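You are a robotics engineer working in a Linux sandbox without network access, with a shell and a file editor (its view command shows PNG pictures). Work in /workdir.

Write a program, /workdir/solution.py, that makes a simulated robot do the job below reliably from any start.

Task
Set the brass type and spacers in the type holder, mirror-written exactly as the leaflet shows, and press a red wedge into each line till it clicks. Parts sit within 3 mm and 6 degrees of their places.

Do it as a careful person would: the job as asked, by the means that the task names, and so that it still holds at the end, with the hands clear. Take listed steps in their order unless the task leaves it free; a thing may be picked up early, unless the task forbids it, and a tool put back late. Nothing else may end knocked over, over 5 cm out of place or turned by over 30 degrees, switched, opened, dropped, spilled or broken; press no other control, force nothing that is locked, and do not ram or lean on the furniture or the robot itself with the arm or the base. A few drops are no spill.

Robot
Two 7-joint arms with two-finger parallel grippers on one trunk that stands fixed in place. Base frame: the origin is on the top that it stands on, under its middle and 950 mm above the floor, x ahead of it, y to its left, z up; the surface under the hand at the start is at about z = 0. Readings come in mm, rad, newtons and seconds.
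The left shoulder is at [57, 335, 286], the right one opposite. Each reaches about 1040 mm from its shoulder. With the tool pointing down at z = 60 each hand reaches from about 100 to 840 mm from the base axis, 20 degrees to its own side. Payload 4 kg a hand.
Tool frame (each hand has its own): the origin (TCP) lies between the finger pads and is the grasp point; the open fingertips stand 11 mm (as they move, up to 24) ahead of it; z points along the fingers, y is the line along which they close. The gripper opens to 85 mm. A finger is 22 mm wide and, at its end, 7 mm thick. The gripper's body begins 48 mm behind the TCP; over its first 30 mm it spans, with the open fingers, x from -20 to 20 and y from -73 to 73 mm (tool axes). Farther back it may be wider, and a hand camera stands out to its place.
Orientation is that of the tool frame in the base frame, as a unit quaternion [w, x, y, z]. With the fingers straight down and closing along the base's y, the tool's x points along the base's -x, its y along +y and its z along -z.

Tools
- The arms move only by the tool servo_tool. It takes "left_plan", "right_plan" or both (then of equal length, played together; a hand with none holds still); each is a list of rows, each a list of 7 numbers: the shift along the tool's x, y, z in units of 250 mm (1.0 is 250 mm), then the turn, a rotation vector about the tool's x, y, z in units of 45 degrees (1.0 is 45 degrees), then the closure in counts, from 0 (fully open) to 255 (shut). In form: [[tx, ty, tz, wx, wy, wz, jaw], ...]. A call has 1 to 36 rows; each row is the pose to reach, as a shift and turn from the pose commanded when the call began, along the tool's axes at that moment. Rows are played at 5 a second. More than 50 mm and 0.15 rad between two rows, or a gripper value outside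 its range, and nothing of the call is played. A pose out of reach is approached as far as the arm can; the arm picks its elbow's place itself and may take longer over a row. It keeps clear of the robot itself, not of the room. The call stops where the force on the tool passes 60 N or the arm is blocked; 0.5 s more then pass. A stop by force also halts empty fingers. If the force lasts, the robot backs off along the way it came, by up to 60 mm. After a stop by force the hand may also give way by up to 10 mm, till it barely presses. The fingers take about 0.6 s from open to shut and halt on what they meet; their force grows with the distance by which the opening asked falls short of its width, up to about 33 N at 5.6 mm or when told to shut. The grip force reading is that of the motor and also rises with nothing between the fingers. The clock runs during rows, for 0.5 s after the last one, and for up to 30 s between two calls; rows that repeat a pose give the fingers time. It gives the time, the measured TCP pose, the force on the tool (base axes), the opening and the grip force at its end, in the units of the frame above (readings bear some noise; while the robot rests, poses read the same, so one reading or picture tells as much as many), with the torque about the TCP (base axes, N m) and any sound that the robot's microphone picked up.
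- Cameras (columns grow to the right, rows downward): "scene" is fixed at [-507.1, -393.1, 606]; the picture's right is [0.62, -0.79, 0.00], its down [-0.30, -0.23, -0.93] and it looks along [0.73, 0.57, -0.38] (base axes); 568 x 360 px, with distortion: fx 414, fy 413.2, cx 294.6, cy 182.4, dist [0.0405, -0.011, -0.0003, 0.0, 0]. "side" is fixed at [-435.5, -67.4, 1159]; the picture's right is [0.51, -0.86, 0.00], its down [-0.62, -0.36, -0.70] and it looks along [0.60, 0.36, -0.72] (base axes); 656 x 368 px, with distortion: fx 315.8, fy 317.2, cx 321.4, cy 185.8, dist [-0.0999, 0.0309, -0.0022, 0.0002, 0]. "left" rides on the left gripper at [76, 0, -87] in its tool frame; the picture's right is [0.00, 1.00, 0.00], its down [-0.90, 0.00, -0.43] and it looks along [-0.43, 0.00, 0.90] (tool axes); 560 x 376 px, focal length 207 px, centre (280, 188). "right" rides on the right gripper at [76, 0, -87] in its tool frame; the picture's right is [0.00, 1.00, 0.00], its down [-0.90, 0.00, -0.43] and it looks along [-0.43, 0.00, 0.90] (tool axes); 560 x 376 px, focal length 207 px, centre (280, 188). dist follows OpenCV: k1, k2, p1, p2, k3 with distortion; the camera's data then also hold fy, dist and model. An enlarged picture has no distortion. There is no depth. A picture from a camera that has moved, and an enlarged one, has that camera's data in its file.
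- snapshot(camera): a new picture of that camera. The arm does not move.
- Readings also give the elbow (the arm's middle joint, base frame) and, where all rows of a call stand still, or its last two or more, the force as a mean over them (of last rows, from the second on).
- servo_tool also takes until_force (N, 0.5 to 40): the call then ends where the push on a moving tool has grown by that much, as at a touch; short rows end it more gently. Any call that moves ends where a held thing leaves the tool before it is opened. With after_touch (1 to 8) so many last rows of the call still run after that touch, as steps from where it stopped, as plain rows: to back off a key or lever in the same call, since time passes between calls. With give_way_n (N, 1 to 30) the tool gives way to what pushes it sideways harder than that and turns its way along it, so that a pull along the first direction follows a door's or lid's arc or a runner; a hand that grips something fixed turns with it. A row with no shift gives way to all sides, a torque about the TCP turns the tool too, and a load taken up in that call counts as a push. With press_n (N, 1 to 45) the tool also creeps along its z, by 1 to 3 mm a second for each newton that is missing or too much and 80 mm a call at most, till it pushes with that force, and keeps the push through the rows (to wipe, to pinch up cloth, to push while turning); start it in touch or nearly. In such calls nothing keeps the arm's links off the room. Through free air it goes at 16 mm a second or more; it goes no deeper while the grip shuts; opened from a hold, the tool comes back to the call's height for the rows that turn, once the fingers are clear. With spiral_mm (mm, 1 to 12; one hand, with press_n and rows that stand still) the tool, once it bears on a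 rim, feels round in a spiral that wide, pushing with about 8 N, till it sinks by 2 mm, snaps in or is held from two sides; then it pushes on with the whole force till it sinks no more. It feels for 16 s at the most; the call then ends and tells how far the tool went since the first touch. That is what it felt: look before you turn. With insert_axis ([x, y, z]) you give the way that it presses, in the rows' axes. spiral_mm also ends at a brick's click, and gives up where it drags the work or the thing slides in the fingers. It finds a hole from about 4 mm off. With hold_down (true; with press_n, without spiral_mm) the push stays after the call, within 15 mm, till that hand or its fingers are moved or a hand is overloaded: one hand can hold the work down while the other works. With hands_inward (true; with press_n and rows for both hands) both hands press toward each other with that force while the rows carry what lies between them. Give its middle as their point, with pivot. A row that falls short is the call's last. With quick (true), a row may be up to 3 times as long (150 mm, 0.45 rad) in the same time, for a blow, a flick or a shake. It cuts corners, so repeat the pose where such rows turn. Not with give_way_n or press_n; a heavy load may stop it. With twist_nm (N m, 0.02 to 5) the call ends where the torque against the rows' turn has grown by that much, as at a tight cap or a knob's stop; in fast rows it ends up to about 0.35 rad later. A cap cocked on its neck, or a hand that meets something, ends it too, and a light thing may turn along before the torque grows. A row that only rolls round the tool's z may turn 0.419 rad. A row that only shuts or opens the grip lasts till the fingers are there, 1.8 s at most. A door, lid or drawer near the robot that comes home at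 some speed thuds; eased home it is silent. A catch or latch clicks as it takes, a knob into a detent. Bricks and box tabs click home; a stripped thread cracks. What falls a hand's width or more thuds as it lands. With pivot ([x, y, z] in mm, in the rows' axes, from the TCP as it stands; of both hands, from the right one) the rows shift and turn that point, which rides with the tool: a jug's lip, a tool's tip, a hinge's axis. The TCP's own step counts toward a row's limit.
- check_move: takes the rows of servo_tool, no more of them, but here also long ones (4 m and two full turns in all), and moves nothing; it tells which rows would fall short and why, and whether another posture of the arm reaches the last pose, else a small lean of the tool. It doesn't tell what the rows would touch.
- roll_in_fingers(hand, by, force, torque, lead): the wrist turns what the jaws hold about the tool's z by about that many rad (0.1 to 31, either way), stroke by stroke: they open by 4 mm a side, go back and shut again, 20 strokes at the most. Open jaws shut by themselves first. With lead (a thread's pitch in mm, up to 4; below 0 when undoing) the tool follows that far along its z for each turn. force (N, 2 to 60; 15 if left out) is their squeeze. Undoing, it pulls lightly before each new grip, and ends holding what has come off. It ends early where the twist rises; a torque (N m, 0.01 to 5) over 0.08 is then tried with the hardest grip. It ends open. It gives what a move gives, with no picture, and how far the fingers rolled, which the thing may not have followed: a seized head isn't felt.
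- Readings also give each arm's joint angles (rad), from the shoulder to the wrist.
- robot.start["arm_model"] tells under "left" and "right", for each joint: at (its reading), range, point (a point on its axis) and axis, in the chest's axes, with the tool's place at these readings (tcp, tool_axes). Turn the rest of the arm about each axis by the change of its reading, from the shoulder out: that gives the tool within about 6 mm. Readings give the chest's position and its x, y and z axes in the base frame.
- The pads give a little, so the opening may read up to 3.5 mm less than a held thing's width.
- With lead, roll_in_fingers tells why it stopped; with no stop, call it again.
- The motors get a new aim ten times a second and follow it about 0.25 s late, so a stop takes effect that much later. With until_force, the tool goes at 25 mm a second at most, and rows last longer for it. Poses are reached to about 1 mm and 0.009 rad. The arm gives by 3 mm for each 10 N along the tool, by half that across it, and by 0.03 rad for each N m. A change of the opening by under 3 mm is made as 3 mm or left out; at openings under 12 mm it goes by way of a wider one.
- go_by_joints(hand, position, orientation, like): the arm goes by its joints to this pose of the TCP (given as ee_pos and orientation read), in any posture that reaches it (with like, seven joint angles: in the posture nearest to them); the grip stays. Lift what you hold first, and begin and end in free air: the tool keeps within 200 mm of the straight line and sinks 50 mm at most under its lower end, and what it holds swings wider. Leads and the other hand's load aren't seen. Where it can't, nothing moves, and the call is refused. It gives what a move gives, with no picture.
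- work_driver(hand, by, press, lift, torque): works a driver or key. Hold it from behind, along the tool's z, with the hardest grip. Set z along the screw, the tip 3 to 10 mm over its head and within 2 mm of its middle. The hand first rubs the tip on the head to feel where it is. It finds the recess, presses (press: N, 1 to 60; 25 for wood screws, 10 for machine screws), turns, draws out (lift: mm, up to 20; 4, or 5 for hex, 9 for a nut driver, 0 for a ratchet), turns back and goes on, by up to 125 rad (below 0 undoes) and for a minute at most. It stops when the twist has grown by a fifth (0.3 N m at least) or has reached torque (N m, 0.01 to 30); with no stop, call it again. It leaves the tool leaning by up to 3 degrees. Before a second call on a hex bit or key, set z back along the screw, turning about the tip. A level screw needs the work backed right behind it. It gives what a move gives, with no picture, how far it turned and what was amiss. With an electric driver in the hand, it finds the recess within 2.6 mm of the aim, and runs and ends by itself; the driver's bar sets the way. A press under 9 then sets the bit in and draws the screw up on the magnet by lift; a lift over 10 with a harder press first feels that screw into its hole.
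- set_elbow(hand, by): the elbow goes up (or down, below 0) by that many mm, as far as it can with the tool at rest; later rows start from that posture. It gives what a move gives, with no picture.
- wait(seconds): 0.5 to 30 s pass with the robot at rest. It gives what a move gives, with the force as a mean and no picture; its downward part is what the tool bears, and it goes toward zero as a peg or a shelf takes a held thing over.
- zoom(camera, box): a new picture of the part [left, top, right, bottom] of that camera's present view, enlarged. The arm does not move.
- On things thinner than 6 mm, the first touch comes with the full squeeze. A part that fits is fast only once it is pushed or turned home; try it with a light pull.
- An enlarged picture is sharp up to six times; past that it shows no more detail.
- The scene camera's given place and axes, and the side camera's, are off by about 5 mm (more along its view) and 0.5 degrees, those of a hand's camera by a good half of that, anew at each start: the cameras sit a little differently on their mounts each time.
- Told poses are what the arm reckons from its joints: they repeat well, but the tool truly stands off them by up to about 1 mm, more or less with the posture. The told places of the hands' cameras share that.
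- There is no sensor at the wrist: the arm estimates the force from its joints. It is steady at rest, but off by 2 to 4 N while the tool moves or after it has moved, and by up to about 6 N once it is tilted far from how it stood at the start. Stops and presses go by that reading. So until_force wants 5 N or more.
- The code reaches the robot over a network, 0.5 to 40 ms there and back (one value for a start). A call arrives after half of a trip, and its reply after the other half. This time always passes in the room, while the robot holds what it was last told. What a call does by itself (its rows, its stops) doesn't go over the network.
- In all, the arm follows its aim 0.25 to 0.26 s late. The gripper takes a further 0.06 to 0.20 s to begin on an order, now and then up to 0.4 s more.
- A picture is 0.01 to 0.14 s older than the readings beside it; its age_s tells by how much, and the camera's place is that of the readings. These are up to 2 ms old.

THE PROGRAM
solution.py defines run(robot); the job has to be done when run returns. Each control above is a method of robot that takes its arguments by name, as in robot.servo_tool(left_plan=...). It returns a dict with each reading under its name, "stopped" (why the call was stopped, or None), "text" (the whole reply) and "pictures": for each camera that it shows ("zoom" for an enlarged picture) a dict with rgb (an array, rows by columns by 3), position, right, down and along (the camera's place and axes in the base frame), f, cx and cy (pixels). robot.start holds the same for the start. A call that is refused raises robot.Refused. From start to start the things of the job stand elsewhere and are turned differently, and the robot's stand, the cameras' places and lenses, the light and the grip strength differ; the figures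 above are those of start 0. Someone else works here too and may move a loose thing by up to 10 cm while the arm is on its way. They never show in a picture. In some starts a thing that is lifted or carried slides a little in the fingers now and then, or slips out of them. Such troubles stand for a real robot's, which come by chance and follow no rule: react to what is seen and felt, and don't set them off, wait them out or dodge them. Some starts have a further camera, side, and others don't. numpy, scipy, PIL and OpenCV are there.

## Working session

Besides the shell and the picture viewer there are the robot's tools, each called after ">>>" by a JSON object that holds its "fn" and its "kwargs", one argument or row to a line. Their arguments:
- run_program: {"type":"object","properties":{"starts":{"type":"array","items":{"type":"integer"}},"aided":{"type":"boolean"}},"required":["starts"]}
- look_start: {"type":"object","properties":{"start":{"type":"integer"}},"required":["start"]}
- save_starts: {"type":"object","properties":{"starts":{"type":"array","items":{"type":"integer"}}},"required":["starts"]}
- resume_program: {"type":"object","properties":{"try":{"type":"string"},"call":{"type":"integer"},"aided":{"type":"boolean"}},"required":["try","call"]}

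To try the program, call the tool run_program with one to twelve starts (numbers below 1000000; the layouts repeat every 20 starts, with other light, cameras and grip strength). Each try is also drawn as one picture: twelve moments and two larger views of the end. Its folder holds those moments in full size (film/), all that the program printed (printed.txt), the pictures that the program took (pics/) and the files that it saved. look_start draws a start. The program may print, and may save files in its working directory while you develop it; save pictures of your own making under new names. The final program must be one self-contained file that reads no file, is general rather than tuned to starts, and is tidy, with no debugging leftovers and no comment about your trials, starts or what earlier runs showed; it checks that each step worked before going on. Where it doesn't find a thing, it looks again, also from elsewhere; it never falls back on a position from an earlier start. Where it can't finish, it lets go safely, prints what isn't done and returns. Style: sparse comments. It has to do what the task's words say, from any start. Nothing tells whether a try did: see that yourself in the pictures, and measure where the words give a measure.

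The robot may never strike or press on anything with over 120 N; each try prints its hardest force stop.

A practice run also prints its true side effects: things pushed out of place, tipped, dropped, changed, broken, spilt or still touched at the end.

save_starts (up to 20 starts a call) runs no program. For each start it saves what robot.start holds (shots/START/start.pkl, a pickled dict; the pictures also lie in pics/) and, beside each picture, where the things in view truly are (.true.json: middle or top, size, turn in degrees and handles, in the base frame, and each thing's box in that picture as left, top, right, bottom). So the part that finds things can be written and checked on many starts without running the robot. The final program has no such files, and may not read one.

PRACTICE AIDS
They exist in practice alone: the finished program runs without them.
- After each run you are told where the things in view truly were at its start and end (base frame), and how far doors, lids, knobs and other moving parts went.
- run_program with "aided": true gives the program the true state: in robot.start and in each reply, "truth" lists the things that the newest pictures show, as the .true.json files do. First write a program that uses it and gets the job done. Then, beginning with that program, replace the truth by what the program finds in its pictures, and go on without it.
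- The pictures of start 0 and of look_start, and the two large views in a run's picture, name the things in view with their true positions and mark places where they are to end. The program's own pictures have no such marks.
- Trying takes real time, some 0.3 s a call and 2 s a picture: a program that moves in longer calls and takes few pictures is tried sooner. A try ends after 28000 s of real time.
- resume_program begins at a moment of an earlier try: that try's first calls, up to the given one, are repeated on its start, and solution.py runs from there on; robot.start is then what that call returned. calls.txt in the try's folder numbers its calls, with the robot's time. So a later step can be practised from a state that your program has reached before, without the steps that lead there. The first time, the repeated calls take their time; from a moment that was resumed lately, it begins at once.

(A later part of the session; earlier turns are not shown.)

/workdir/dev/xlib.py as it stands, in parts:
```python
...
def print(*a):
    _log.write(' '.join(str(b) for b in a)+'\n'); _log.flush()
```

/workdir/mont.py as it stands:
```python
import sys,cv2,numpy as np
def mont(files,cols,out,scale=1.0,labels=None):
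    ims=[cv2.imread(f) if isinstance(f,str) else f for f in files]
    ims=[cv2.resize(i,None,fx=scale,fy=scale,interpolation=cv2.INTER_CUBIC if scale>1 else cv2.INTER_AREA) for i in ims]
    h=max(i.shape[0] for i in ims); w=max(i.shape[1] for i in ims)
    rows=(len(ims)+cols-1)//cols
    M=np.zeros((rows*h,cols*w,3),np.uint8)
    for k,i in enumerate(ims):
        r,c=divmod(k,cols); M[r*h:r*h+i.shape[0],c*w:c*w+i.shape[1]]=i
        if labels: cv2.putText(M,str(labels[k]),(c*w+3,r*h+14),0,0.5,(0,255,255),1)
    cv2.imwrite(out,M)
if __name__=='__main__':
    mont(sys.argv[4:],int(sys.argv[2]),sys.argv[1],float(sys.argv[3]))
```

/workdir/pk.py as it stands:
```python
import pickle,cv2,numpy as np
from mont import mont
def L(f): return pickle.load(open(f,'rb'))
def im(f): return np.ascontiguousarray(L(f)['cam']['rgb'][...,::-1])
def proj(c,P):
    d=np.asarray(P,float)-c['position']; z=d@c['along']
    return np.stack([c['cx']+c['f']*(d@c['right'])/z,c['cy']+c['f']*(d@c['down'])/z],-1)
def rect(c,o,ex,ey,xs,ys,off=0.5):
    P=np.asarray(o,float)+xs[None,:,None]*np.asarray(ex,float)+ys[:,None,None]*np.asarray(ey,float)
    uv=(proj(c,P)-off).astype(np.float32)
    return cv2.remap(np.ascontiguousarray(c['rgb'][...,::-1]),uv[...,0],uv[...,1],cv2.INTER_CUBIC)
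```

>>> {"fn": "run_program", "kwargs": {
  "starts": [1,2,3,4,6,8,9,13,15,17,18,19],
  "aided": true
}}

```text
start 1: the program ran to its end; ended at 37 s after 44 calls; force stops 0; side effects: none; picture: runs/005_start1/film.png
truly, at the start (base frame, mm): type holder middle [300.0, 190.0, 13.0], turned -90.0 degrees; brass letter u middle [321.0, -132.0, 21.0], turned 94.0 degrees; brass letter r middle [364.0, -172.0, 21.0], turned -88.0 degrees; brass letter b middle [364.0, 26.0, 21.0], turned -95.0 degrees; brass letter a middle [410.0, -6.0, 21.0], turned 33.0 degrees; brass letter n middle [262.0, -21.0, 21.0], turned 77.0 degrees; brass letter i middle [409.0, -90.0, 21.0], turned -88.0 degrees; brass letter s middle [208.0, -63.0, 11.0], turned 91.0 degrees; brass letter m middle [411.0, -170.0, 21.0], turned -88.0 degrees; brass letter o middle [276.0, -134.0, 21.0], turned -172.0 degrees; wide spacer middle [318.0, -173.0, 19.0], turned -88.0 degrees; brass letter t middle [313.0, -13.0, 21.0], turned -88.0 degrees; brass letter o middle [362.0, -92.0, 21.0], turned -88.0 degrees; brass letter m middle [269.0, 73.0, 12.0], turned -10.0 degrees; brass letter o middle [371.0, -20.0, 21.0], turned -94.0 degrees; thin spacer middle [227.0, 80.0, 10.0], turned 31.0 degrees
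truly, at the end (base frame, mm): type holder middle [300.0, 190.0, 13.0], turned -90.0 degrees; brass letter u middle [321.0, -132.0, 21.0], turned 94.0 degrees; brass letter r middle [364.0, -172.0, 21.0], turned -88.0 degrees; brass letter b middle [364.0, 26.0, 21.0], turned -95.0 degrees; brass letter a middle [410.0, -6.0, 21.0], turned 33.0 degrees; brass letter n middle [262.0, -21.0, 21.0], turned 77.0 degrees; brass letter i middle [409.0, -90.0, 21.0], turned -88.0 degrees; brass letter s middle [208.0, -63.0, 11.0], turned 91.0 degrees; brass letter m middle [411.0, -170.0, 21.0], turned -88.0 degrees; brass letter o middle [276.0, -134.0, 21.0], turned -172.0 degrees; wide spacer middle [318.0, -173.0, 19.0], turned -88.0 degrees; brass letter t middle [313.0, -13.0, 21.0], turned -88.0 degrees; brass letter o middle [362.0, -92.0, 21.0], turned -88.0 degrees; brass letter m middle [269.0, 73.0, 12.0], turned -10.0 degrees; brass letter o middle [371.0, -20.0, 21.0], turned -94.0 degrees; thin spacer middle [227.0, 80.0, 10.0], turned 31.0 degrees

start 2: the program ran to its end; ended at 46 s after 45 calls; force stops 0; side effects: none; picture: runs/005_start2/film.png
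truly, at the start (base frame, mm): type holder middle [368.0, 294.0, 13.0], turned -86.0 degrees; brass letter u middle [351.0, 55.0, 21.0], turned -90.0 degrees; brass letter r middle [398.0, -65.0, 21.0], turned -90.0 degrees; brass letter b middle [446.0, 95.0, 21.0], turned -90.0 degrees; brass letter a middle [446.0, 135.0, 21.0], turned -90.0 degrees; brass letter n middle [398.0, 95.0, 21.0], turned -90.0 degrees; brass letter i middle [310.0, -17.0, 21.0], turned -4.0 degrees; brass letter s middle [402.0, 59.0, 21.0], turned 64.0 degrees; brass letter m middle [445.0, -65.0, 21.0], turned -90.0 degrees; brass letter o middle [410.0, 134.0, 21.0], turned 12.0 degrees; wide spacer middle [351.0, -65.0, 19.0], turned -90.0 degrees; brass letter t middle [307.0, 176.0, 12.0], turned -92.0 degrees; brass letter o middle [313.0, -66.0, 21.0], turned -122.0 degrees; brass letter m middle [259.0, 161.0, 10.0], turned -45.0 degrees; brass letter o middle [398.0, -25.0, 21.0], turned -90.0 degrees; thin spacer middle [351.0, -25.0, 19.0], turned -90.0 degrees
truly, at the end (base frame, mm): type holder middle [368.0, 294.0, 13.0], turned -86.0 degrees; brass letter u middle [351.0, 55.0, 21.0], turned -90.0 degrees; brass letter r middle [398.0, -65.0, 21.0], turned -90.0 degrees; brass letter b middle [446.0, 95.0, 21.0], turned -90.0 degrees; brass letter a middle [446.0, 135.0, 21.0], turned -90.0 degrees; brass letter n middle [398.0, 95.0, 21.0], turned -90.0 degrees; brass letter i middle [310.0, -17.0, 21.0], turned -4.0 degrees; brass letter s middle [402.0, 59.0, 21.0], turned 64.0 degrees; brass letter m middle [445.0, -65.0, 21.0], turned -90.0 degrees; brass letter o middle [410.0, 134.0, 21.0], turned 12.0 degrees; wide spacer middle [351.0, -65.0, 19.0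], turned -90.0 degrees; brass letter t middle [307.0, 176.0, 12.0], turned -92.0 degrees; brass letter o middle [313.0, -66.0, 21.0], turned -122.0 degrees; brass letter m middle [259.0, 161.0, 10.0], turned -45.0 degrees; brass letter o middle [398.0, -25.0, 21.0], turned -90.0 degrees; thin spacer middle [351.0, -25.0, 19.0], turned -90.0 degrees

start 3: the program ran to its end; ended at 35 s after 44 calls; force stops 0; side effects: none; picture: runs/005_start3/film.png
truly, at the start (base frame, mm): type holder middle [358.0, 243.0, 13.0], turned -92.0 degrees; brass letter u middle [417.0, 87.0, 21.0], turned 12.0 degrees; brass letter r middle [400.0, -84.0, 21.0], turned -72.0 degrees; brass letter b middle [461.0, 40.0, 21.0], turned -93.0 degrees; brass letter a middle [463.0, 79.0, 21.0], turned -93.0 degrees; brass letter n middle [328.0, 43.0, 21.0], turned -165.0 degrees; brass letter i middle [456.0, -40.0, 21.0], turned -93.0 degrees; brass letter s middle [314.0, 7.0, 21.0], turned 62.0 degrees; brass letter m middle [451.0, -120.0, 21.0], turned -93.0 degrees; brass letter o middle [411.0, 2.0, 21.0], turned -93.0 degrees; wide spacer middle [357.0, -115.0, 19.0], turned -93.0 degrees; brass letter t middle [357.0, 2.0, 21.0], turned 89.0 degrees; brass letter o middle [409.0, -38.0, 21.0], turned -93.0 degrees; brass letter m middle [266.0, 94.0, 12.0], turned -93.0 degrees; brass letter o middle [360.0, 130.0, 11.0], turned -159.0 degrees; thin spacer middle [360.0, -75.0, 19.0], turned -93.0 degrees
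truly, at the end (base frame, mm): type holder middle [358.0, 243.0, 13.0], turned -92.0 degrees; brass letter u middle [417.0, 87.0, 21.0], turned 12.0 degrees; brass letter r middle [400.0, -84.0, 21.0], turned -72.0 degrees; brass letter b middle [461.0, 40.0, 21.0], turned -93.0 degrees; brass letter a middle [463.0, 79.0, 21.0], turned -93.0 degrees; brass letter n middle [328.0, 43.0, 21.0], turned -165.0 degrees; brass letter i middle [456.0, -40.0, 21.0], turned -93.0 degrees; brass letter s middle [314.0, 7.0, 21.0], turned 62.0 degrees; brass letter m middle [451.0, -120.0, 21.0], turned -93.0 degrees; brass letter o middle [411.0, 2.0, 21.0], turned -93.0 degrees; wide spacer middle [357.0, -115.0, 19.0], turned -93.0 degrees; brass letter t middle [357.0, 2.0, 21.0], turned 89.0 degrees; brass letter o middle [409.0, -38.0, 21.0], turned -93.0 degrees; brass letter m middle [266.0, 94.0, 12.0], turned -93.0 degrees; brass letter o middle [360.0, 130.0, 11.0], turned -159.0 degrees; thin spacer middle [360.0, -75.0, 19.0], turned -93.0 degrees

start 4: the program ran to its end; ended at 40 s after 44 calls; force stops 0; side effects: none; picture: runs/005_start4/film.png
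truly, at the start (base frame, mm): type holder middle [301.0, 95.0, 13.0], turned -86.0 degrees; brass letter u middle [300.0, -69.0, 21.0], turned 39.0 degrees; brass letter r middle [349.0, -265.0, 21.0], turned -90.0 degrees; brass letter b middle [310.0, -28.0, 12.0], turned 148.0 degrees; brass letter a middle [353.0, -140.0, 21.0], turned -137.0 degrees; brass letter n middle [349.0, -105.0, 21.0], turned -90.0 degrees; brass letter i middle [309.0, -152.0, 21.0], turned -107.0 degrees; brass letter s middle [196.0, -124.0, 11.0], turned 100.0 degrees; brass letter m middle [396.0, -265.0, 21.0], turned -90.0 degrees; brass letter o middle [206.0, -55.0, 9.0], turned 156.0 degrees; wide spacer middle [302.0, -265.0, 19.0], turned -90.0 degrees; brass letter t middle [350.0, -184.0, 21.0], turned -47.0 degrees; brass letter o middle [253.0, -25.0, 12.0], turned 90.0 degrees; brass letter m middle [349.0, -65.0, 21.0], turned -90.0 degrees; brass letter o middle [349.0, -225.0, 21.0], turned -90.0 degrees; thin spacer middle [302.0, -225.0, 19.0], turned -90.0 degrees
truly, at the end (base frame, mm): type holder middle [301.0, 95.0, 13.0], turned -86.0 degrees; brass letter u middle [300.0, -69.0, 21.0], turned 39.0 degrees; brass letter r middle [349.0, -265.0, 21.0], turned -90.0 degrees; brass letter b middle [310.0, -28.0, 12.0], turned 148.0 degrees; brass letter a middle [353.0, -140.0, 21.0], turned -137.0 degrees; brass letter n middle [349.0, -105.0, 21.0], turned -90.0 degrees; brass letter i middle [309.0, -152.0, 21.0], turned -107.0 degrees; brass letter s middle [196.0, -124.0, 11.0], turned 100.0 degrees; brass letter m middle [396.0, -265.0, 21.0], turned -90.0 degrees; brass letter o middle [206.0, -55.0, 9.0], turned 156.0 degrees; wide spacer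 middle [302.0, -265.0, 19.0], turned -90.0 degrees; brass letter t middle [350.0, -184.0, 21.0], turned -47.0 degrees; brass letter o middle [253.0, -25.0, 12.0], turned 90.0 degrees; brass letter m middle [349.0, -65.0, 21.0], turned -90.0 degrees; brass letter o middle [349.0, -225.0, 21.0], turned -90.0 degrees; thin spacer middle [302.0, -225.0, 19.0], turned -90.0 degrees

start 6: the program ran to its end; ended at 37 s after 44 calls; force stops 0; side effects: none; picture: runs/005_start6/film.png
truly, at the start (base frame, mm): type holder middle [316.0, 243.0, 13.0], turned -95.0 degrees; brass letter u middle [217.0, 63.0, 12.0], turned -2.0 degrees; brass letter r middle [348.0, -115.0, 21.0], turned -90.0 degrees; brass letter b middle [353.0, 120.0, 12.0], turned 104.0 degrees; brass letter a middle [396.0, 85.0, 21.0], turned -90.0 degrees; brass letter n middle [382.0, 39.0, 21.0], turned -177.0 degrees; brass letter i middle [395.0, -35.0, 21.0], turned -90.0 degrees; brass letter s middle [315.0, -2.0, 21.0], turned -178.0 degrees; brass letter m middle [395.0, -115.0, 21.0], turned -90.0 degrees; brass letter o middle [348.0, 5.0, 21.0], turned -90.0 degrees; wide spacer middle [253.0, -119.0, 19.0], turned -85.0 degrees; brass letter t middle [302.0, 45.0, 21.0], turned -90.0 degrees; brass letter o middle [348.0, -35.0, 21.0], turned -90.0 degrees; brass letter m middle [349.0, 85.0, 21.0], turned -90.0 degrees; brass letter o middle [264.0, 13.0, 21.0], turned 86.0 degrees; thin spacer middle [401.0, 134.0, 10.0], turned -161.0 degrees
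truly, at the end (base frame, mm): type holder middle [316.0, 243.0, 13.0], turned -95.0 degrees; brass letter u middle [217.0, 63.0, 12.0], turned -2.0 degrees; brass letter r middle [348.0, -115.0, 21.0], turned -90.0 degrees; brass letter b middle [353.0, 120.0, 12.0], turned 104.0 degrees; brass letter a middle [396.0, 85.0, 21.0], turned -90.0 degrees; brass letter n middle [382.0, 39.0, 21.0], turned -177.0 degrees; brass letter i middle [395.0, -35.0, 21.0], turned -90.0 degrees; brass letter s middle [315.0, -2.0, 21.0], turned -178.0 degrees; brass letter m middle [395.0, -115.0, 21.0], turned -90.0 degrees; brass letter o middle [348.0, 5.0, 21.0], turned -90.0 degrees; wide spacer middle [253.0, -119.0, 19.0], turned -85.0 degrees; brass letter t middle [302.0, 45.0, 21.0], turned -90.0 degrees; brass letter o middle [348.0, -35.0, 21.0], turned -90.0 degrees; brass letter m middle [349.0, 85.0, 21.0], turned -90.0 degrees; brass letter o middle [264.0, 13.0, 21.0], turned 86.0 degrees; thin spacer middle [401.0, 134.0, 10.0], turned -161.0 degrees

start 8: the program ran to its end; ended at 38 s after 44 calls; force stops 0; side effects: none; picture: runs/005_start8/film.png
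truly, at the start (base frame, mm): type holder middle [294.0, 96.0, 13.0], turned -92.0 degrees; brass letter u middle [209.0, -122.0, 8.0], turned 176.0 degrees; brass letter r middle [348.0, -265.0, 21.0], turned -90.0 degrees; brass letter b middle [410.0, -23.0, 12.0], turned -95.0 degrees; brass letter a middle [394.0, -99.0, 21.0], turned 113.0 degrees; brass letter n middle [348.0, -105.0, 21.0], turned -90.0 degrees; brass letter i middle [200.0, -44.0, 5.0], turned 96.0 degrees; brass letter s middle [323.0, -28.0, 12.0], turned 91.0 degrees; brass letter m middle [395.0, -265.0, 21.0], turned -90.0 degrees; brass letter o middle [404.0, -190.0, 21.0], turned 66.0 degrees; wide spacer middle [301.0, -265.0, 19.0], turned -90.0 degrees; brass letter t middle [301.0, -105.0, 21.0], turned -90.0 degrees; brass letter o middle [348.0, -185.0, 21.0], turned -90.0 degrees; brass letter m middle [348.0, -65.0, 21.0], turned -90.0 degrees; brass letter o middle [348.0, -225.0, 21.0], turned -90.0 degrees; thin spacer middle [301.0, -225.0, 19.0], turned -90.0 degrees
truly, at the end (base frame, mm): type holder middle [294.0, 96.0, 13.0], turned -92.0 degrees; brass letter u middle [209.0, -122.0, 8.0], turned 176.0 degrees; brass letter r middle [348.0, -265.0, 21.0], turned -90.0 degrees; brass letter b middle [410.0, -23.0, 12.0], turned -95.0 degrees; brass letter a middle [394.0, -99.0, 21.0], turned 113.0 degrees; brass letter n middle [348.0, -105.0, 21.0], turned -90.0 degrees; brass letter i middle [200.0, -44.0, 5.0], turned 96.0 degrees; brass letter s middle [323.0, -28.0, 12.0], turned 91.0 degrees; brass letter m middle [395.0, -265.0, 21.0], turned -90.0 degrees; brass letter o middle [404.0, -190.0, 21.0], turned 66.0 degrees; wide spacer middle [301.0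, -265.0, 19.0], turned -90.0 degrees; brass letter t middle [301.0, -105.0, 21.0], turned -90.0 degrees; brass letter o middle [348.0, -185.0, 21.0], turned -90.0 degrees; brass letter m middle [348.0, -65.0, 21.0], turned -90.0 degrees; brass letter o middle [348.0, -225.0, 21.0], turned -90.0 degrees; thin spacer middle [301.0, -225.0, 19.0], turned -90.0 degrees

start 9: the program ran to its end; ended at 36 s after 44 calls; force stops 0; side effects: none; picture: runs/005_start9/film.png
truly, at the start (base frame, mm): type holder middle [365.0, 296.0, 13.0], turned -86.0 degrees; brass letter u middle [306.0, -65.0, 21.0], turned -50.0 degrees; brass letter r middle [359.0, -17.0, 21.0], turned 95.0 degrees; brass letter b middle [446.0, 95.0, 21.0], turned -90.0 degrees; brass letter a middle [446.0, 135.0, 21.0], turned -90.0 degrees; brass letter n middle [377.0, 184.0, 8.0], turned -5.0 degrees; brass letter i middle [362.0, -53.0, 21.0], turned 103.0 degrees; brass letter s middle [352.0, 135.0, 21.0], turned -90.0 degrees; brass letter m middle [445.0, -65.0, 21.0], turned -90.0 degrees; brass letter o middle [399.0, 55.0, 21.0], turned -90.0 degrees; wide spacer middle [422.0, 171.0, 10.0], turned 177.0 degrees; brass letter t middle [352.0, 95.0, 21.0], turned -90.0 degrees; brass letter o middle [399.0, 15.0, 21.0], turned -90.0 degrees; brass letter m middle [461.0, 171.0, 12.0], turned -113.0 degrees; brass letter o middle [400.0, -65.0, 21.0], turned -19.0 degrees; thin spacer middle [312.0, -16.0, 19.0], turned -127.0 degrees
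truly, at the end (base frame, mm): type holder middle [365.0, 296.0, 13.0], turned -86.0 degrees; brass letter u middle [306.0, -65.0, 21.0], turned -50.0 degrees; brass letter r middle [359.0, -17.0, 21.0], turned 95.0 degrees; brass letter b middle [446.0, 95.0, 21.0], turned -90.0 degrees; brass letter a middle [446.0, 135.0, 21.0], turned -90.0 degrees; brass letter n middle [377.0, 184.0, 8.0], turned -5.0 degrees; brass letter i middle [362.0, -53.0, 21.0], turned 103.0 degrees; brass letter s middle [352.0, 135.0, 21.0], turned -90.0 degrees; brass letter m middle [445.0, -65.0, 21.0], turned -90.0 degrees; brass letter o middle [399.0, 55.0, 21.0], turned -90.0 degrees; wide spacer middle [422.0, 171.0, 10.0], turned 177.0 degrees; brass letter t middle [352.0, 95.0, 21.0], turned -90.0 degrees; brass letter o middle [399.0, 15.0, 21.0], turned -90.0 degrees; brass letter m middle [461.0, 171.0, 12.0], turned -113.0 degrees; brass letter o middle [400.0, -65.0, 21.0], turned -19.0 degrees; thin spacer middle [312.0, -16.0, 19.0], turned -127.0 degrees

start 13: the program ran to its end; ended at 45 s after 45 calls; force stops 0; side effects: none; picture: runs/005_start13/film.png
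truly, at the start (base frame, mm): type holder middle [303.0, 191.0, 13.0], turned -89.0 degrees; brass letter u middle [254.0, -24.0, 21.0], turned 104.0 degrees; brass letter r middle [344.0, -61.0, 21.0], turned -88.0 degrees; brass letter b middle [297.0, -88.0, 21.0], turned -92.0 degrees; brass letter a middle [356.0, 78.0, 11.0], turned -2.0 degrees; brass letter n middle [339.0, -10.0, 21.0], turned -89.0 degrees; brass letter i middle [396.0, -24.0, 21.0], turned -78.0 degrees; brass letter s middle [301.0, 25.0, 21.0], turned -90.0 degrees; brass letter m middle [396.0, -175.0, 21.0], turned -90.0 degrees; brass letter o middle [253.0, -173.0, 21.0], turned -24.0 degrees; wide spacer middle [302.0, -175.0, 19.0], turned -90.0 degrees; brass letter t middle [387.0, 20.0, 21.0], turned 156.0 degrees; brass letter o middle [349.0, -95.0, 21.0], turned -90.0 degrees; brass letter m middle [348.0, 25.0, 21.0], turned -90.0 degrees; brass letter o middle [250.0, -100.0, 21.0], turned 20.0 degrees; thin spacer middle [302.0, -135.0, 19.0], turned -90.0 degrees
truly, at the end (base frame, mm): type holder middle [303.0, 191.0, 13.0], turned -89.0 degrees; brass letter u middle [254.0, -24.0, 21.0], turned 104.0 degrees; brass letter r middle [344.0, -61.0, 21.0], turned -88.0 degrees; brass letter b middle [297.0, -88.0, 21.0], turned -92.0 degrees; brass letter a middle [356.0, 78.0, 11.0], turned -2.0 degrees; brass letter n middle [339.0, -10.0, 21.0], turned -89.0 degrees; brass letter i middle [396.0, -24.0, 21.0], turned -78.0 degrees; brass letter s middle [301.0, 25.0, 21.0], turned -90.0 degrees; brass letter m middle [396.0, -175.0, 21.0], turned -90.0 degrees; brass letter o middle [253.0, -173.0, 21.0], turned -24.0 degrees; wide spacer middle [302.0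, -175.0, 19.0], turned -90.0 degrees; brass letter t middle [387.0, 20.0, 21.0], turned 156.0 degrees; brass letter o middle [349.0, -95.0, 21.0], turned -90.0 degrees; brass letter m middle [348.0, 25.0, 21.0], turned -90.0 degrees; brass letter o middle [250.0, -100.0, 21.0], turned 20.0 degrees; thin spacer middle [302.0, -135.0, 19.0], turned -90.0 degrees

start 15: the program ran to its end; ended at 35 s after 44 calls; force stops 0; side effects: none; picture: runs/005_start15/film.png
truly, at the start (base frame, mm): type holder middle [350.0, 190.0, 13.0], turned -90.0 degrees; brass letter u middle [351.0, -45.0, 21.0], turned -90.0 degrees; brass letter r middle [398.0, -165.0, 21.0], turned -90.0 degrees; brass letter b middle [452.0, 29.0, 21.0], turned -45.0 degrees; brass letter a middle [393.0, 28.0, 21.0], turned 169.0 degrees; brass letter n middle [399.0, -5.0, 21.0], turned -90.0 degrees; brass letter i middle [400.0, 74.0, 12.0], turned 136.0 degrees; brass letter s middle [263.0, 12.0, 15.0], turned 73.0 degrees; brass letter m middle [295.0, -159.0, 21.0], turned 107.0 degrees; brass letter o middle [398.0, -45.0, 21.0], turned -90.0 degrees; wide spacer middle [351.0, -165.0, 19.0], turned -90.0 degrees; brass letter t middle [250.0, -56.0, 11.0], turned 62.0 degrees; brass letter o middle [398.0, -85.0, 21.0], turned -90.0 degrees; brass letter m middle [309.0, -5.0, 21.0], turned -87.0 degrees; brass letter o middle [399.0, -125.0, 21.0], turned -90.0 degrees; thin spacer middle [355.0, 44.0, 19.0], turned 119.0 degrees
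truly, at the end (base frame, mm): type holder middle [350.0, 190.0, 13.0], turned -90.0 degrees; brass letter u middle [351.0, -45.0, 21.0], turned -90.0 degrees; brass letter r middle [398.0, -165.0, 21.0], turned -90.0 degrees; brass letter b middle [452.0, 29.0, 21.0], turned -45.0 degrees; brass letter a middle [393.0, 28.0, 21.0], turned 169.0 degrees; brass letter n middle [399.0, -5.0, 21.0], turned -90.0 degrees; brass letter i middle [400.0, 74.0, 12.0], turned 136.0 degrees; brass letter s middle [263.0, 12.0, 15.0], turned 73.0 degrees; brass letter m middle [295.0, -159.0, 21.0], turned 107.0 degrees; brass letter o middle [398.0, -45.0, 21.0], turned -90.0 degrees; wide spacer middle [351.0, -165.0, 19.0], turned -90.0 degrees; brass letter t middle [250.0, -56.0, 11.0], turned 62.0 degrees; brass letter o middle [398.0, -85.0, 21.0], turned -90.0 degrees; brass letter m middle [309.0, -5.0, 21.0], turned -87.0 degrees; brass letter o middle [399.0, -125.0, 21.0], turned -90.0 degrees; thin spacer middle [355.0, 44.0, 19.0], turned 119.0 degrees

start 17: the program ran to its end; ended at 35 s after 44 calls; force stops 0; side effects: none; picture: runs/005_start17/film.png
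truly, at the start (base frame, mm): type holder middle [355.0, 196.0, 13.0], turned -94.0 degrees; brass letter u middle [443.0, 70.0, 12.0], turned 1.0 degrees; brass letter r middle [398.0, -165.0, 21.0], turned -90.0 degrees; brass letter b middle [445.0, -5.0, 21.0], turned -90.0 degrees; brass letter a middle [445.0, 35.0, 21.0], turned -90.0 degrees; brass letter n middle [398.0, -5.0, 21.0], turned -90.0 degrees; brass letter i middle [445.0, -85.0, 21.0], turned -90.0 degrees; brass letter s middle [303.0, -164.0, 21.0], turned -2.0 degrees; brass letter m middle [445.0, -165.0, 21.0], turned -90.0 degrees; brass letter o middle [398.0, -45.0, 21.0], turned -90.0 degrees; wide spacer middle [351.0, -165.0, 19.0], turned -90.0 degrees; brass letter t middle [351.0, -5.0, 21.0], turned -90.0 degrees; brass letter o middle [263.0, -90.0, 16.0], turned -32.0 degrees; brass letter m middle [398.0, 35.0, 21.0], turned -90.0 degrees; brass letter o middle [397.0, -85.0, 21.0], turned -76.0 degrees; thin spacer middle [341.0, 71.0, 10.0], turned 56.0 degrees
truly, at the end (base frame, mm): type holder middle [355.0, 196.0, 13.0], turned -94.0 degrees; brass letter u middle [443.0, 70.0, 12.0], turned 1.0 degrees; brass letter r middle [398.0, -165.0, 21.0], turned -90.0 degrees; brass letter b middle [445.0, -5.0, 21.0], turned -90.0 degrees; brass letter a middle [445.0, 35.0, 21.0], turned -90.0 degrees; brass letter n middle [398.0, -5.0, 21.0], turned -90.0 degrees; brass letter i middle [445.0, -85.0, 21.0], turned -90.0 degrees; brass letter s middle [303.0, -164.0, 21.0], turned -2.0 degrees; brass letter m middle [445.0, -165.0, 21.0], turned -90.0 degrees; brass letter o middle [398.0, -45.0, 21.0], turned -90.0 degrees; wide spacer middle [351.0, -165.0,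 19.0], turned -90.0 degrees; brass letter t middle [351.0, -5.0, 21.0], turned -90.0 degrees; brass letter o middle [263.0, -90.0, 16.0], turned -32.0 degrees; brass letter m middle [398.0, 35.0, 21.0], turned -90.0 degrees; brass letter o middle [397.0, -85.0, 21.0], turned -76.0 degrees; thin spacer middle [341.0, 71.0, 10.0], turned 56.0 degrees

start 18: the program ran to its end; ended at 36 s after 44 calls; force stops 0; side effects: none; picture: runs/005_start18/film.png
truly, at the start (base frame, mm): type holder middle [357.0, 145.0, 13.0], turned -84.0 degrees; brass letter u middle [354.0, -21.0, 21.0], turned -132.0 degrees; brass letter r middle [398.0, -215.0, 21.0], turned -90.0 degrees; brass letter b middle [309.0, -20.0, 21.0], turned -60.0 degrees; brass letter a middle [251.0, -2.0, 11.0], turned 90.0 degrees; brass letter n middle [399.0, -130.0, 21.0], turned 100.0 degrees; brass letter i middle [356.0, -167.0, 21.0], turned -121.0 degrees; brass letter s middle [406.0, -13.0, 21.0], turned 79.0 degrees; brass letter m middle [445.0, -215.0, 21.0], turned -90.0 degrees; brass letter o middle [456.0, -52.0, 21.0], turned -179.0 degrees; wide spacer middle [351.0, -215.0, 19.0], turned -90.0 degrees; brass letter t middle [350.0, 21.0, 12.0], turned 73.0 degrees; brass letter o middle [313.0, -92.0, 21.0], turned 61.0 degrees; brass letter m middle [274.0, 33.0, 12.0], turned -13.0 degrees; brass letter o middle [398.0, -175.0, 21.0], turned -90.0 degrees; thin spacer middle [309.0, -221.0, 19.0], turned -64.0 degrees
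truly, at the end (base frame, mm): type holder middle [357.0, 145.0, 13.0], turned -84.0 degrees; brass letter u middle [354.0, -21.0, 21.0], turned -132.0 degrees; brass letter r middle [398.0, -215.0, 21.0], turned -90.0 degrees; brass letter b middle [309.0, -20.0, 21.0], turned -60.0 degrees; brass letter a middle [251.0, -2.0, 11.0], turned 90.0 degrees; brass letter n middle [399.0, -130.0, 21.0], turned 100.0 degrees; brass letter i middle [356.0, -167.0, 21.0], turned -121.0 degrees; brass letter s middle [406.0, -13.0, 21.0], turned 79.0 degrees; brass letter m middle [445.0, -215.0, 21.0], turned -90.0 degrees; brass letter o middle [456.0, -52.0, 21.0], turned -179.0 degrees; wide spacer middle [351.0, -215.0, 19.0], turned -90.0 degrees; brass letter t middle [350.0, 21.0, 12.0], turned 73.0 degrees; brass letter o middle [313.0, -92.0, 21.0], turned 61.0 degrees; brass letter m middle [274.0, 33.0, 12.0], turned -13.0 degrees; brass letter o middle [398.0, -175.0, 21.0], turned -90.0 degrees; thin spacer middle [309.0, -221.0, 19.0], turned -64.0 degrees

start 19: the program ran to its end; ended at 38 s after 44 calls; force stops 0; side effects: none; picture: runs/005_start19/film.png
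truly, at the start (base frame, mm): type holder middle [300.0, 96.0, 13.0], turned -90.0 degrees; brass letter u middle [310.0, -112.0, 21.0], turned 18.0 degrees; brass letter r middle [365.0, -227.0, 21.0], turned -45.0 degrees; brass letter b middle [382.0, -20.0, 12.0], turned -40.0 degrees; brass letter a middle [408.0, -71.0, 21.0], turned -92.0 degrees; brass letter n middle [360.0, -110.0, 21.0], turned -92.0 degrees; brass letter i middle [404.0, -191.0, 21.0], turned -92.0 degrees; brass letter s middle [314.0, -68.0, 21.0], turned -92.0 degrees; brass letter m middle [299.0, -222.0, 21.0], turned -10.0 degrees; brass letter o middle [359.0, -150.0, 21.0], turned -92.0 degrees; wide spacer middle [267.0, -267.0, 19.0], turned 79.0 degrees; brass letter t middle [309.0, -27.0, 12.0], turned -85.0 degrees; brass letter o middle [357.0, -190.0, 21.0], turned -92.0 degrees; brass letter m middle [361.0, -70.0, 21.0], turned -92.0 degrees; brass letter o middle [216.0, -166.0, 12.0], turned -77.0 degrees; thin spacer middle [273.0, -118.0, 19.0], turned 73.0 degrees
truly, at the end (base frame, mm): type holder middle [300.0, 96.0, 13.0], turned -90.0 degrees; brass letter u middle [310.0, -112.0, 21.0], turned 18.0 degrees; brass letter r middle [365.0, -227.0, 21.0], turned -45.0 degrees; brass letter b middle [382.0, -20.0, 12.0], turned -40.0 degrees; brass letter a middle [408.0, -71.0, 21.0], turned -92.0 degrees; brass letter n middle [360.0, -110.0, 21.0], turned -92.0 degrees; brass letter i middle [404.0, -191.0, 21.0], turned -92.0 degrees; brass letter s middle [314.0, -68.0, 21.0], turned -92.0 degrees; brass letter m middle [299.0, -222.0, 21.0], turned -10.0 degrees; brass letter o middle [359.0, -150.0, 21.0], turned -92.0 degrees; wide spacer middle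 [267.0, -267.0, 19.0], turned 79.0 degrees; brass letter t middle [309.0, -27.0, 12.0], turned -85.0 degrees; brass letter o middle [357.0, -190.0, 21.0], turned -92.0 degrees; brass letter m middle [361.0, -70.0, 21.0], turned -92.0 degrees; brass letter o middle [216.0, -166.0, 12.0], turned -77.0 degrees; thin spacer middle [273.0, -118.0, 19.0], turned 73.0 degrees
```

```bash
cd /workdir; ls runs; grep -h real runs/005*/log.txt | tr '\n' ' '; grep -h reach runs/005*/log.txt | cut -c1-250; df -h . | tail -1; python3 -c "
from pk import *
n=[0,1,2,3,4,6,8,9,13]
import glob
mont([im(glob.glob(f'runs/00[45]_start{s}/s0.pkl')[0]) for s in n],3,'v/a.png',1,n)
"
```

```text
002_start0
003_start0
004_start0
004_start14
005_start1
005_start13
005_start15
005_start17
005_start18
005_start19
005_start2
005_start3
005_start4
005_start6
005_start8
005_start9
real 51.827576637268066 real 69.247074842453 real 55.545156955718994 real 59.97419047355652 real 59.68605589866638 real 59.83680248260498 real 63.160770416259766 real 52.950761556625366 real 63.7727153301239 real 55.18159341812134 real 62.98362326622009 real 59.76327133178711 right [361. 251. 380.] 0 err [  0.8 -49.1  -1.3] -0.1 j [1.047, 0.916, -0.038, 0.171, 0.033, 2.056, 2.084] el [231.2, -42.9, 542.0]  ['right hand out of reach, approached as far as the arm can: row 7 (row 7: joint 6 at its end (1 is at the shoulder);
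/dev/vda        252G  1.9G   80G   3% /
```

View /workdir/v/a.png

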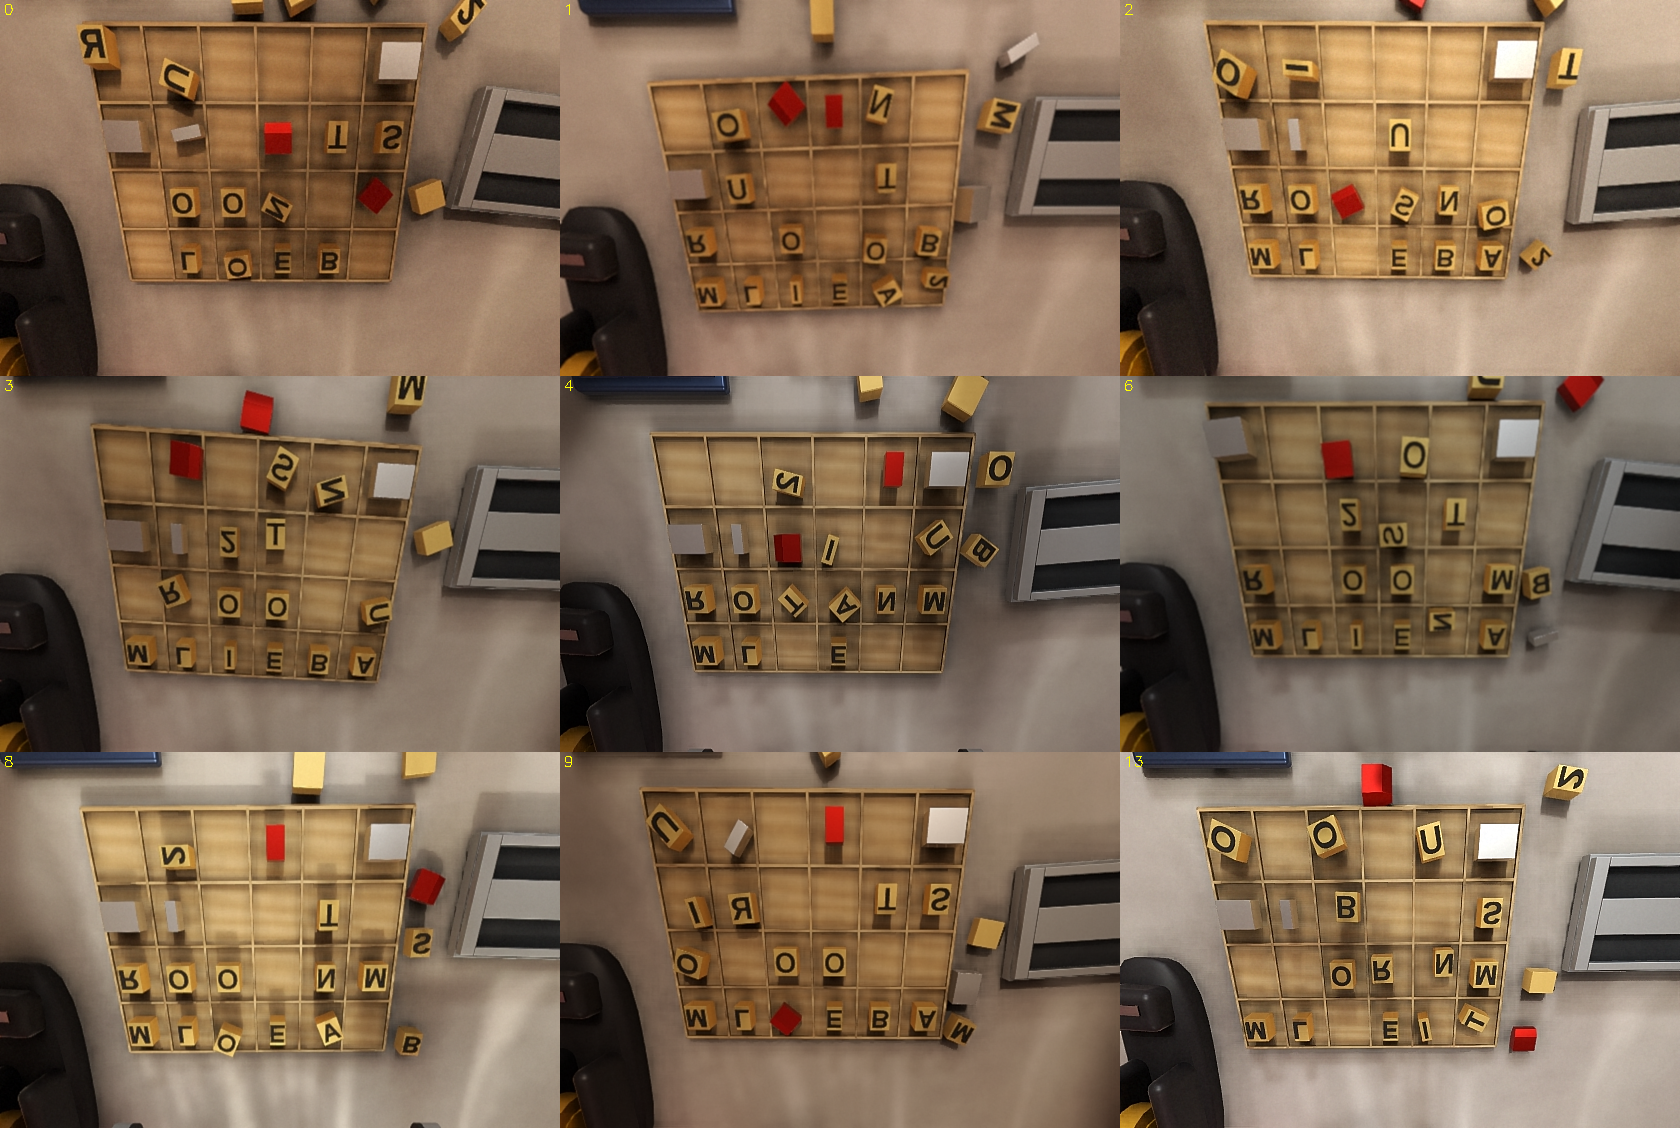

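```bash
cd /workdir
python3 -c "
from pk import *
d='runs/003_start0/'
a=im(d+'h4.pkl')[130:290,110:430]; b=im(d+'h6.pkl')[70:230,110:450]; c=im(d+'h3.pkl')[0:160,100:420]; e=im(d+'h2.pkl')[0:160,170:490]
mont([a,b,c,e],2,'v/a.png',2.4)
"
```

```text
(no output)
```

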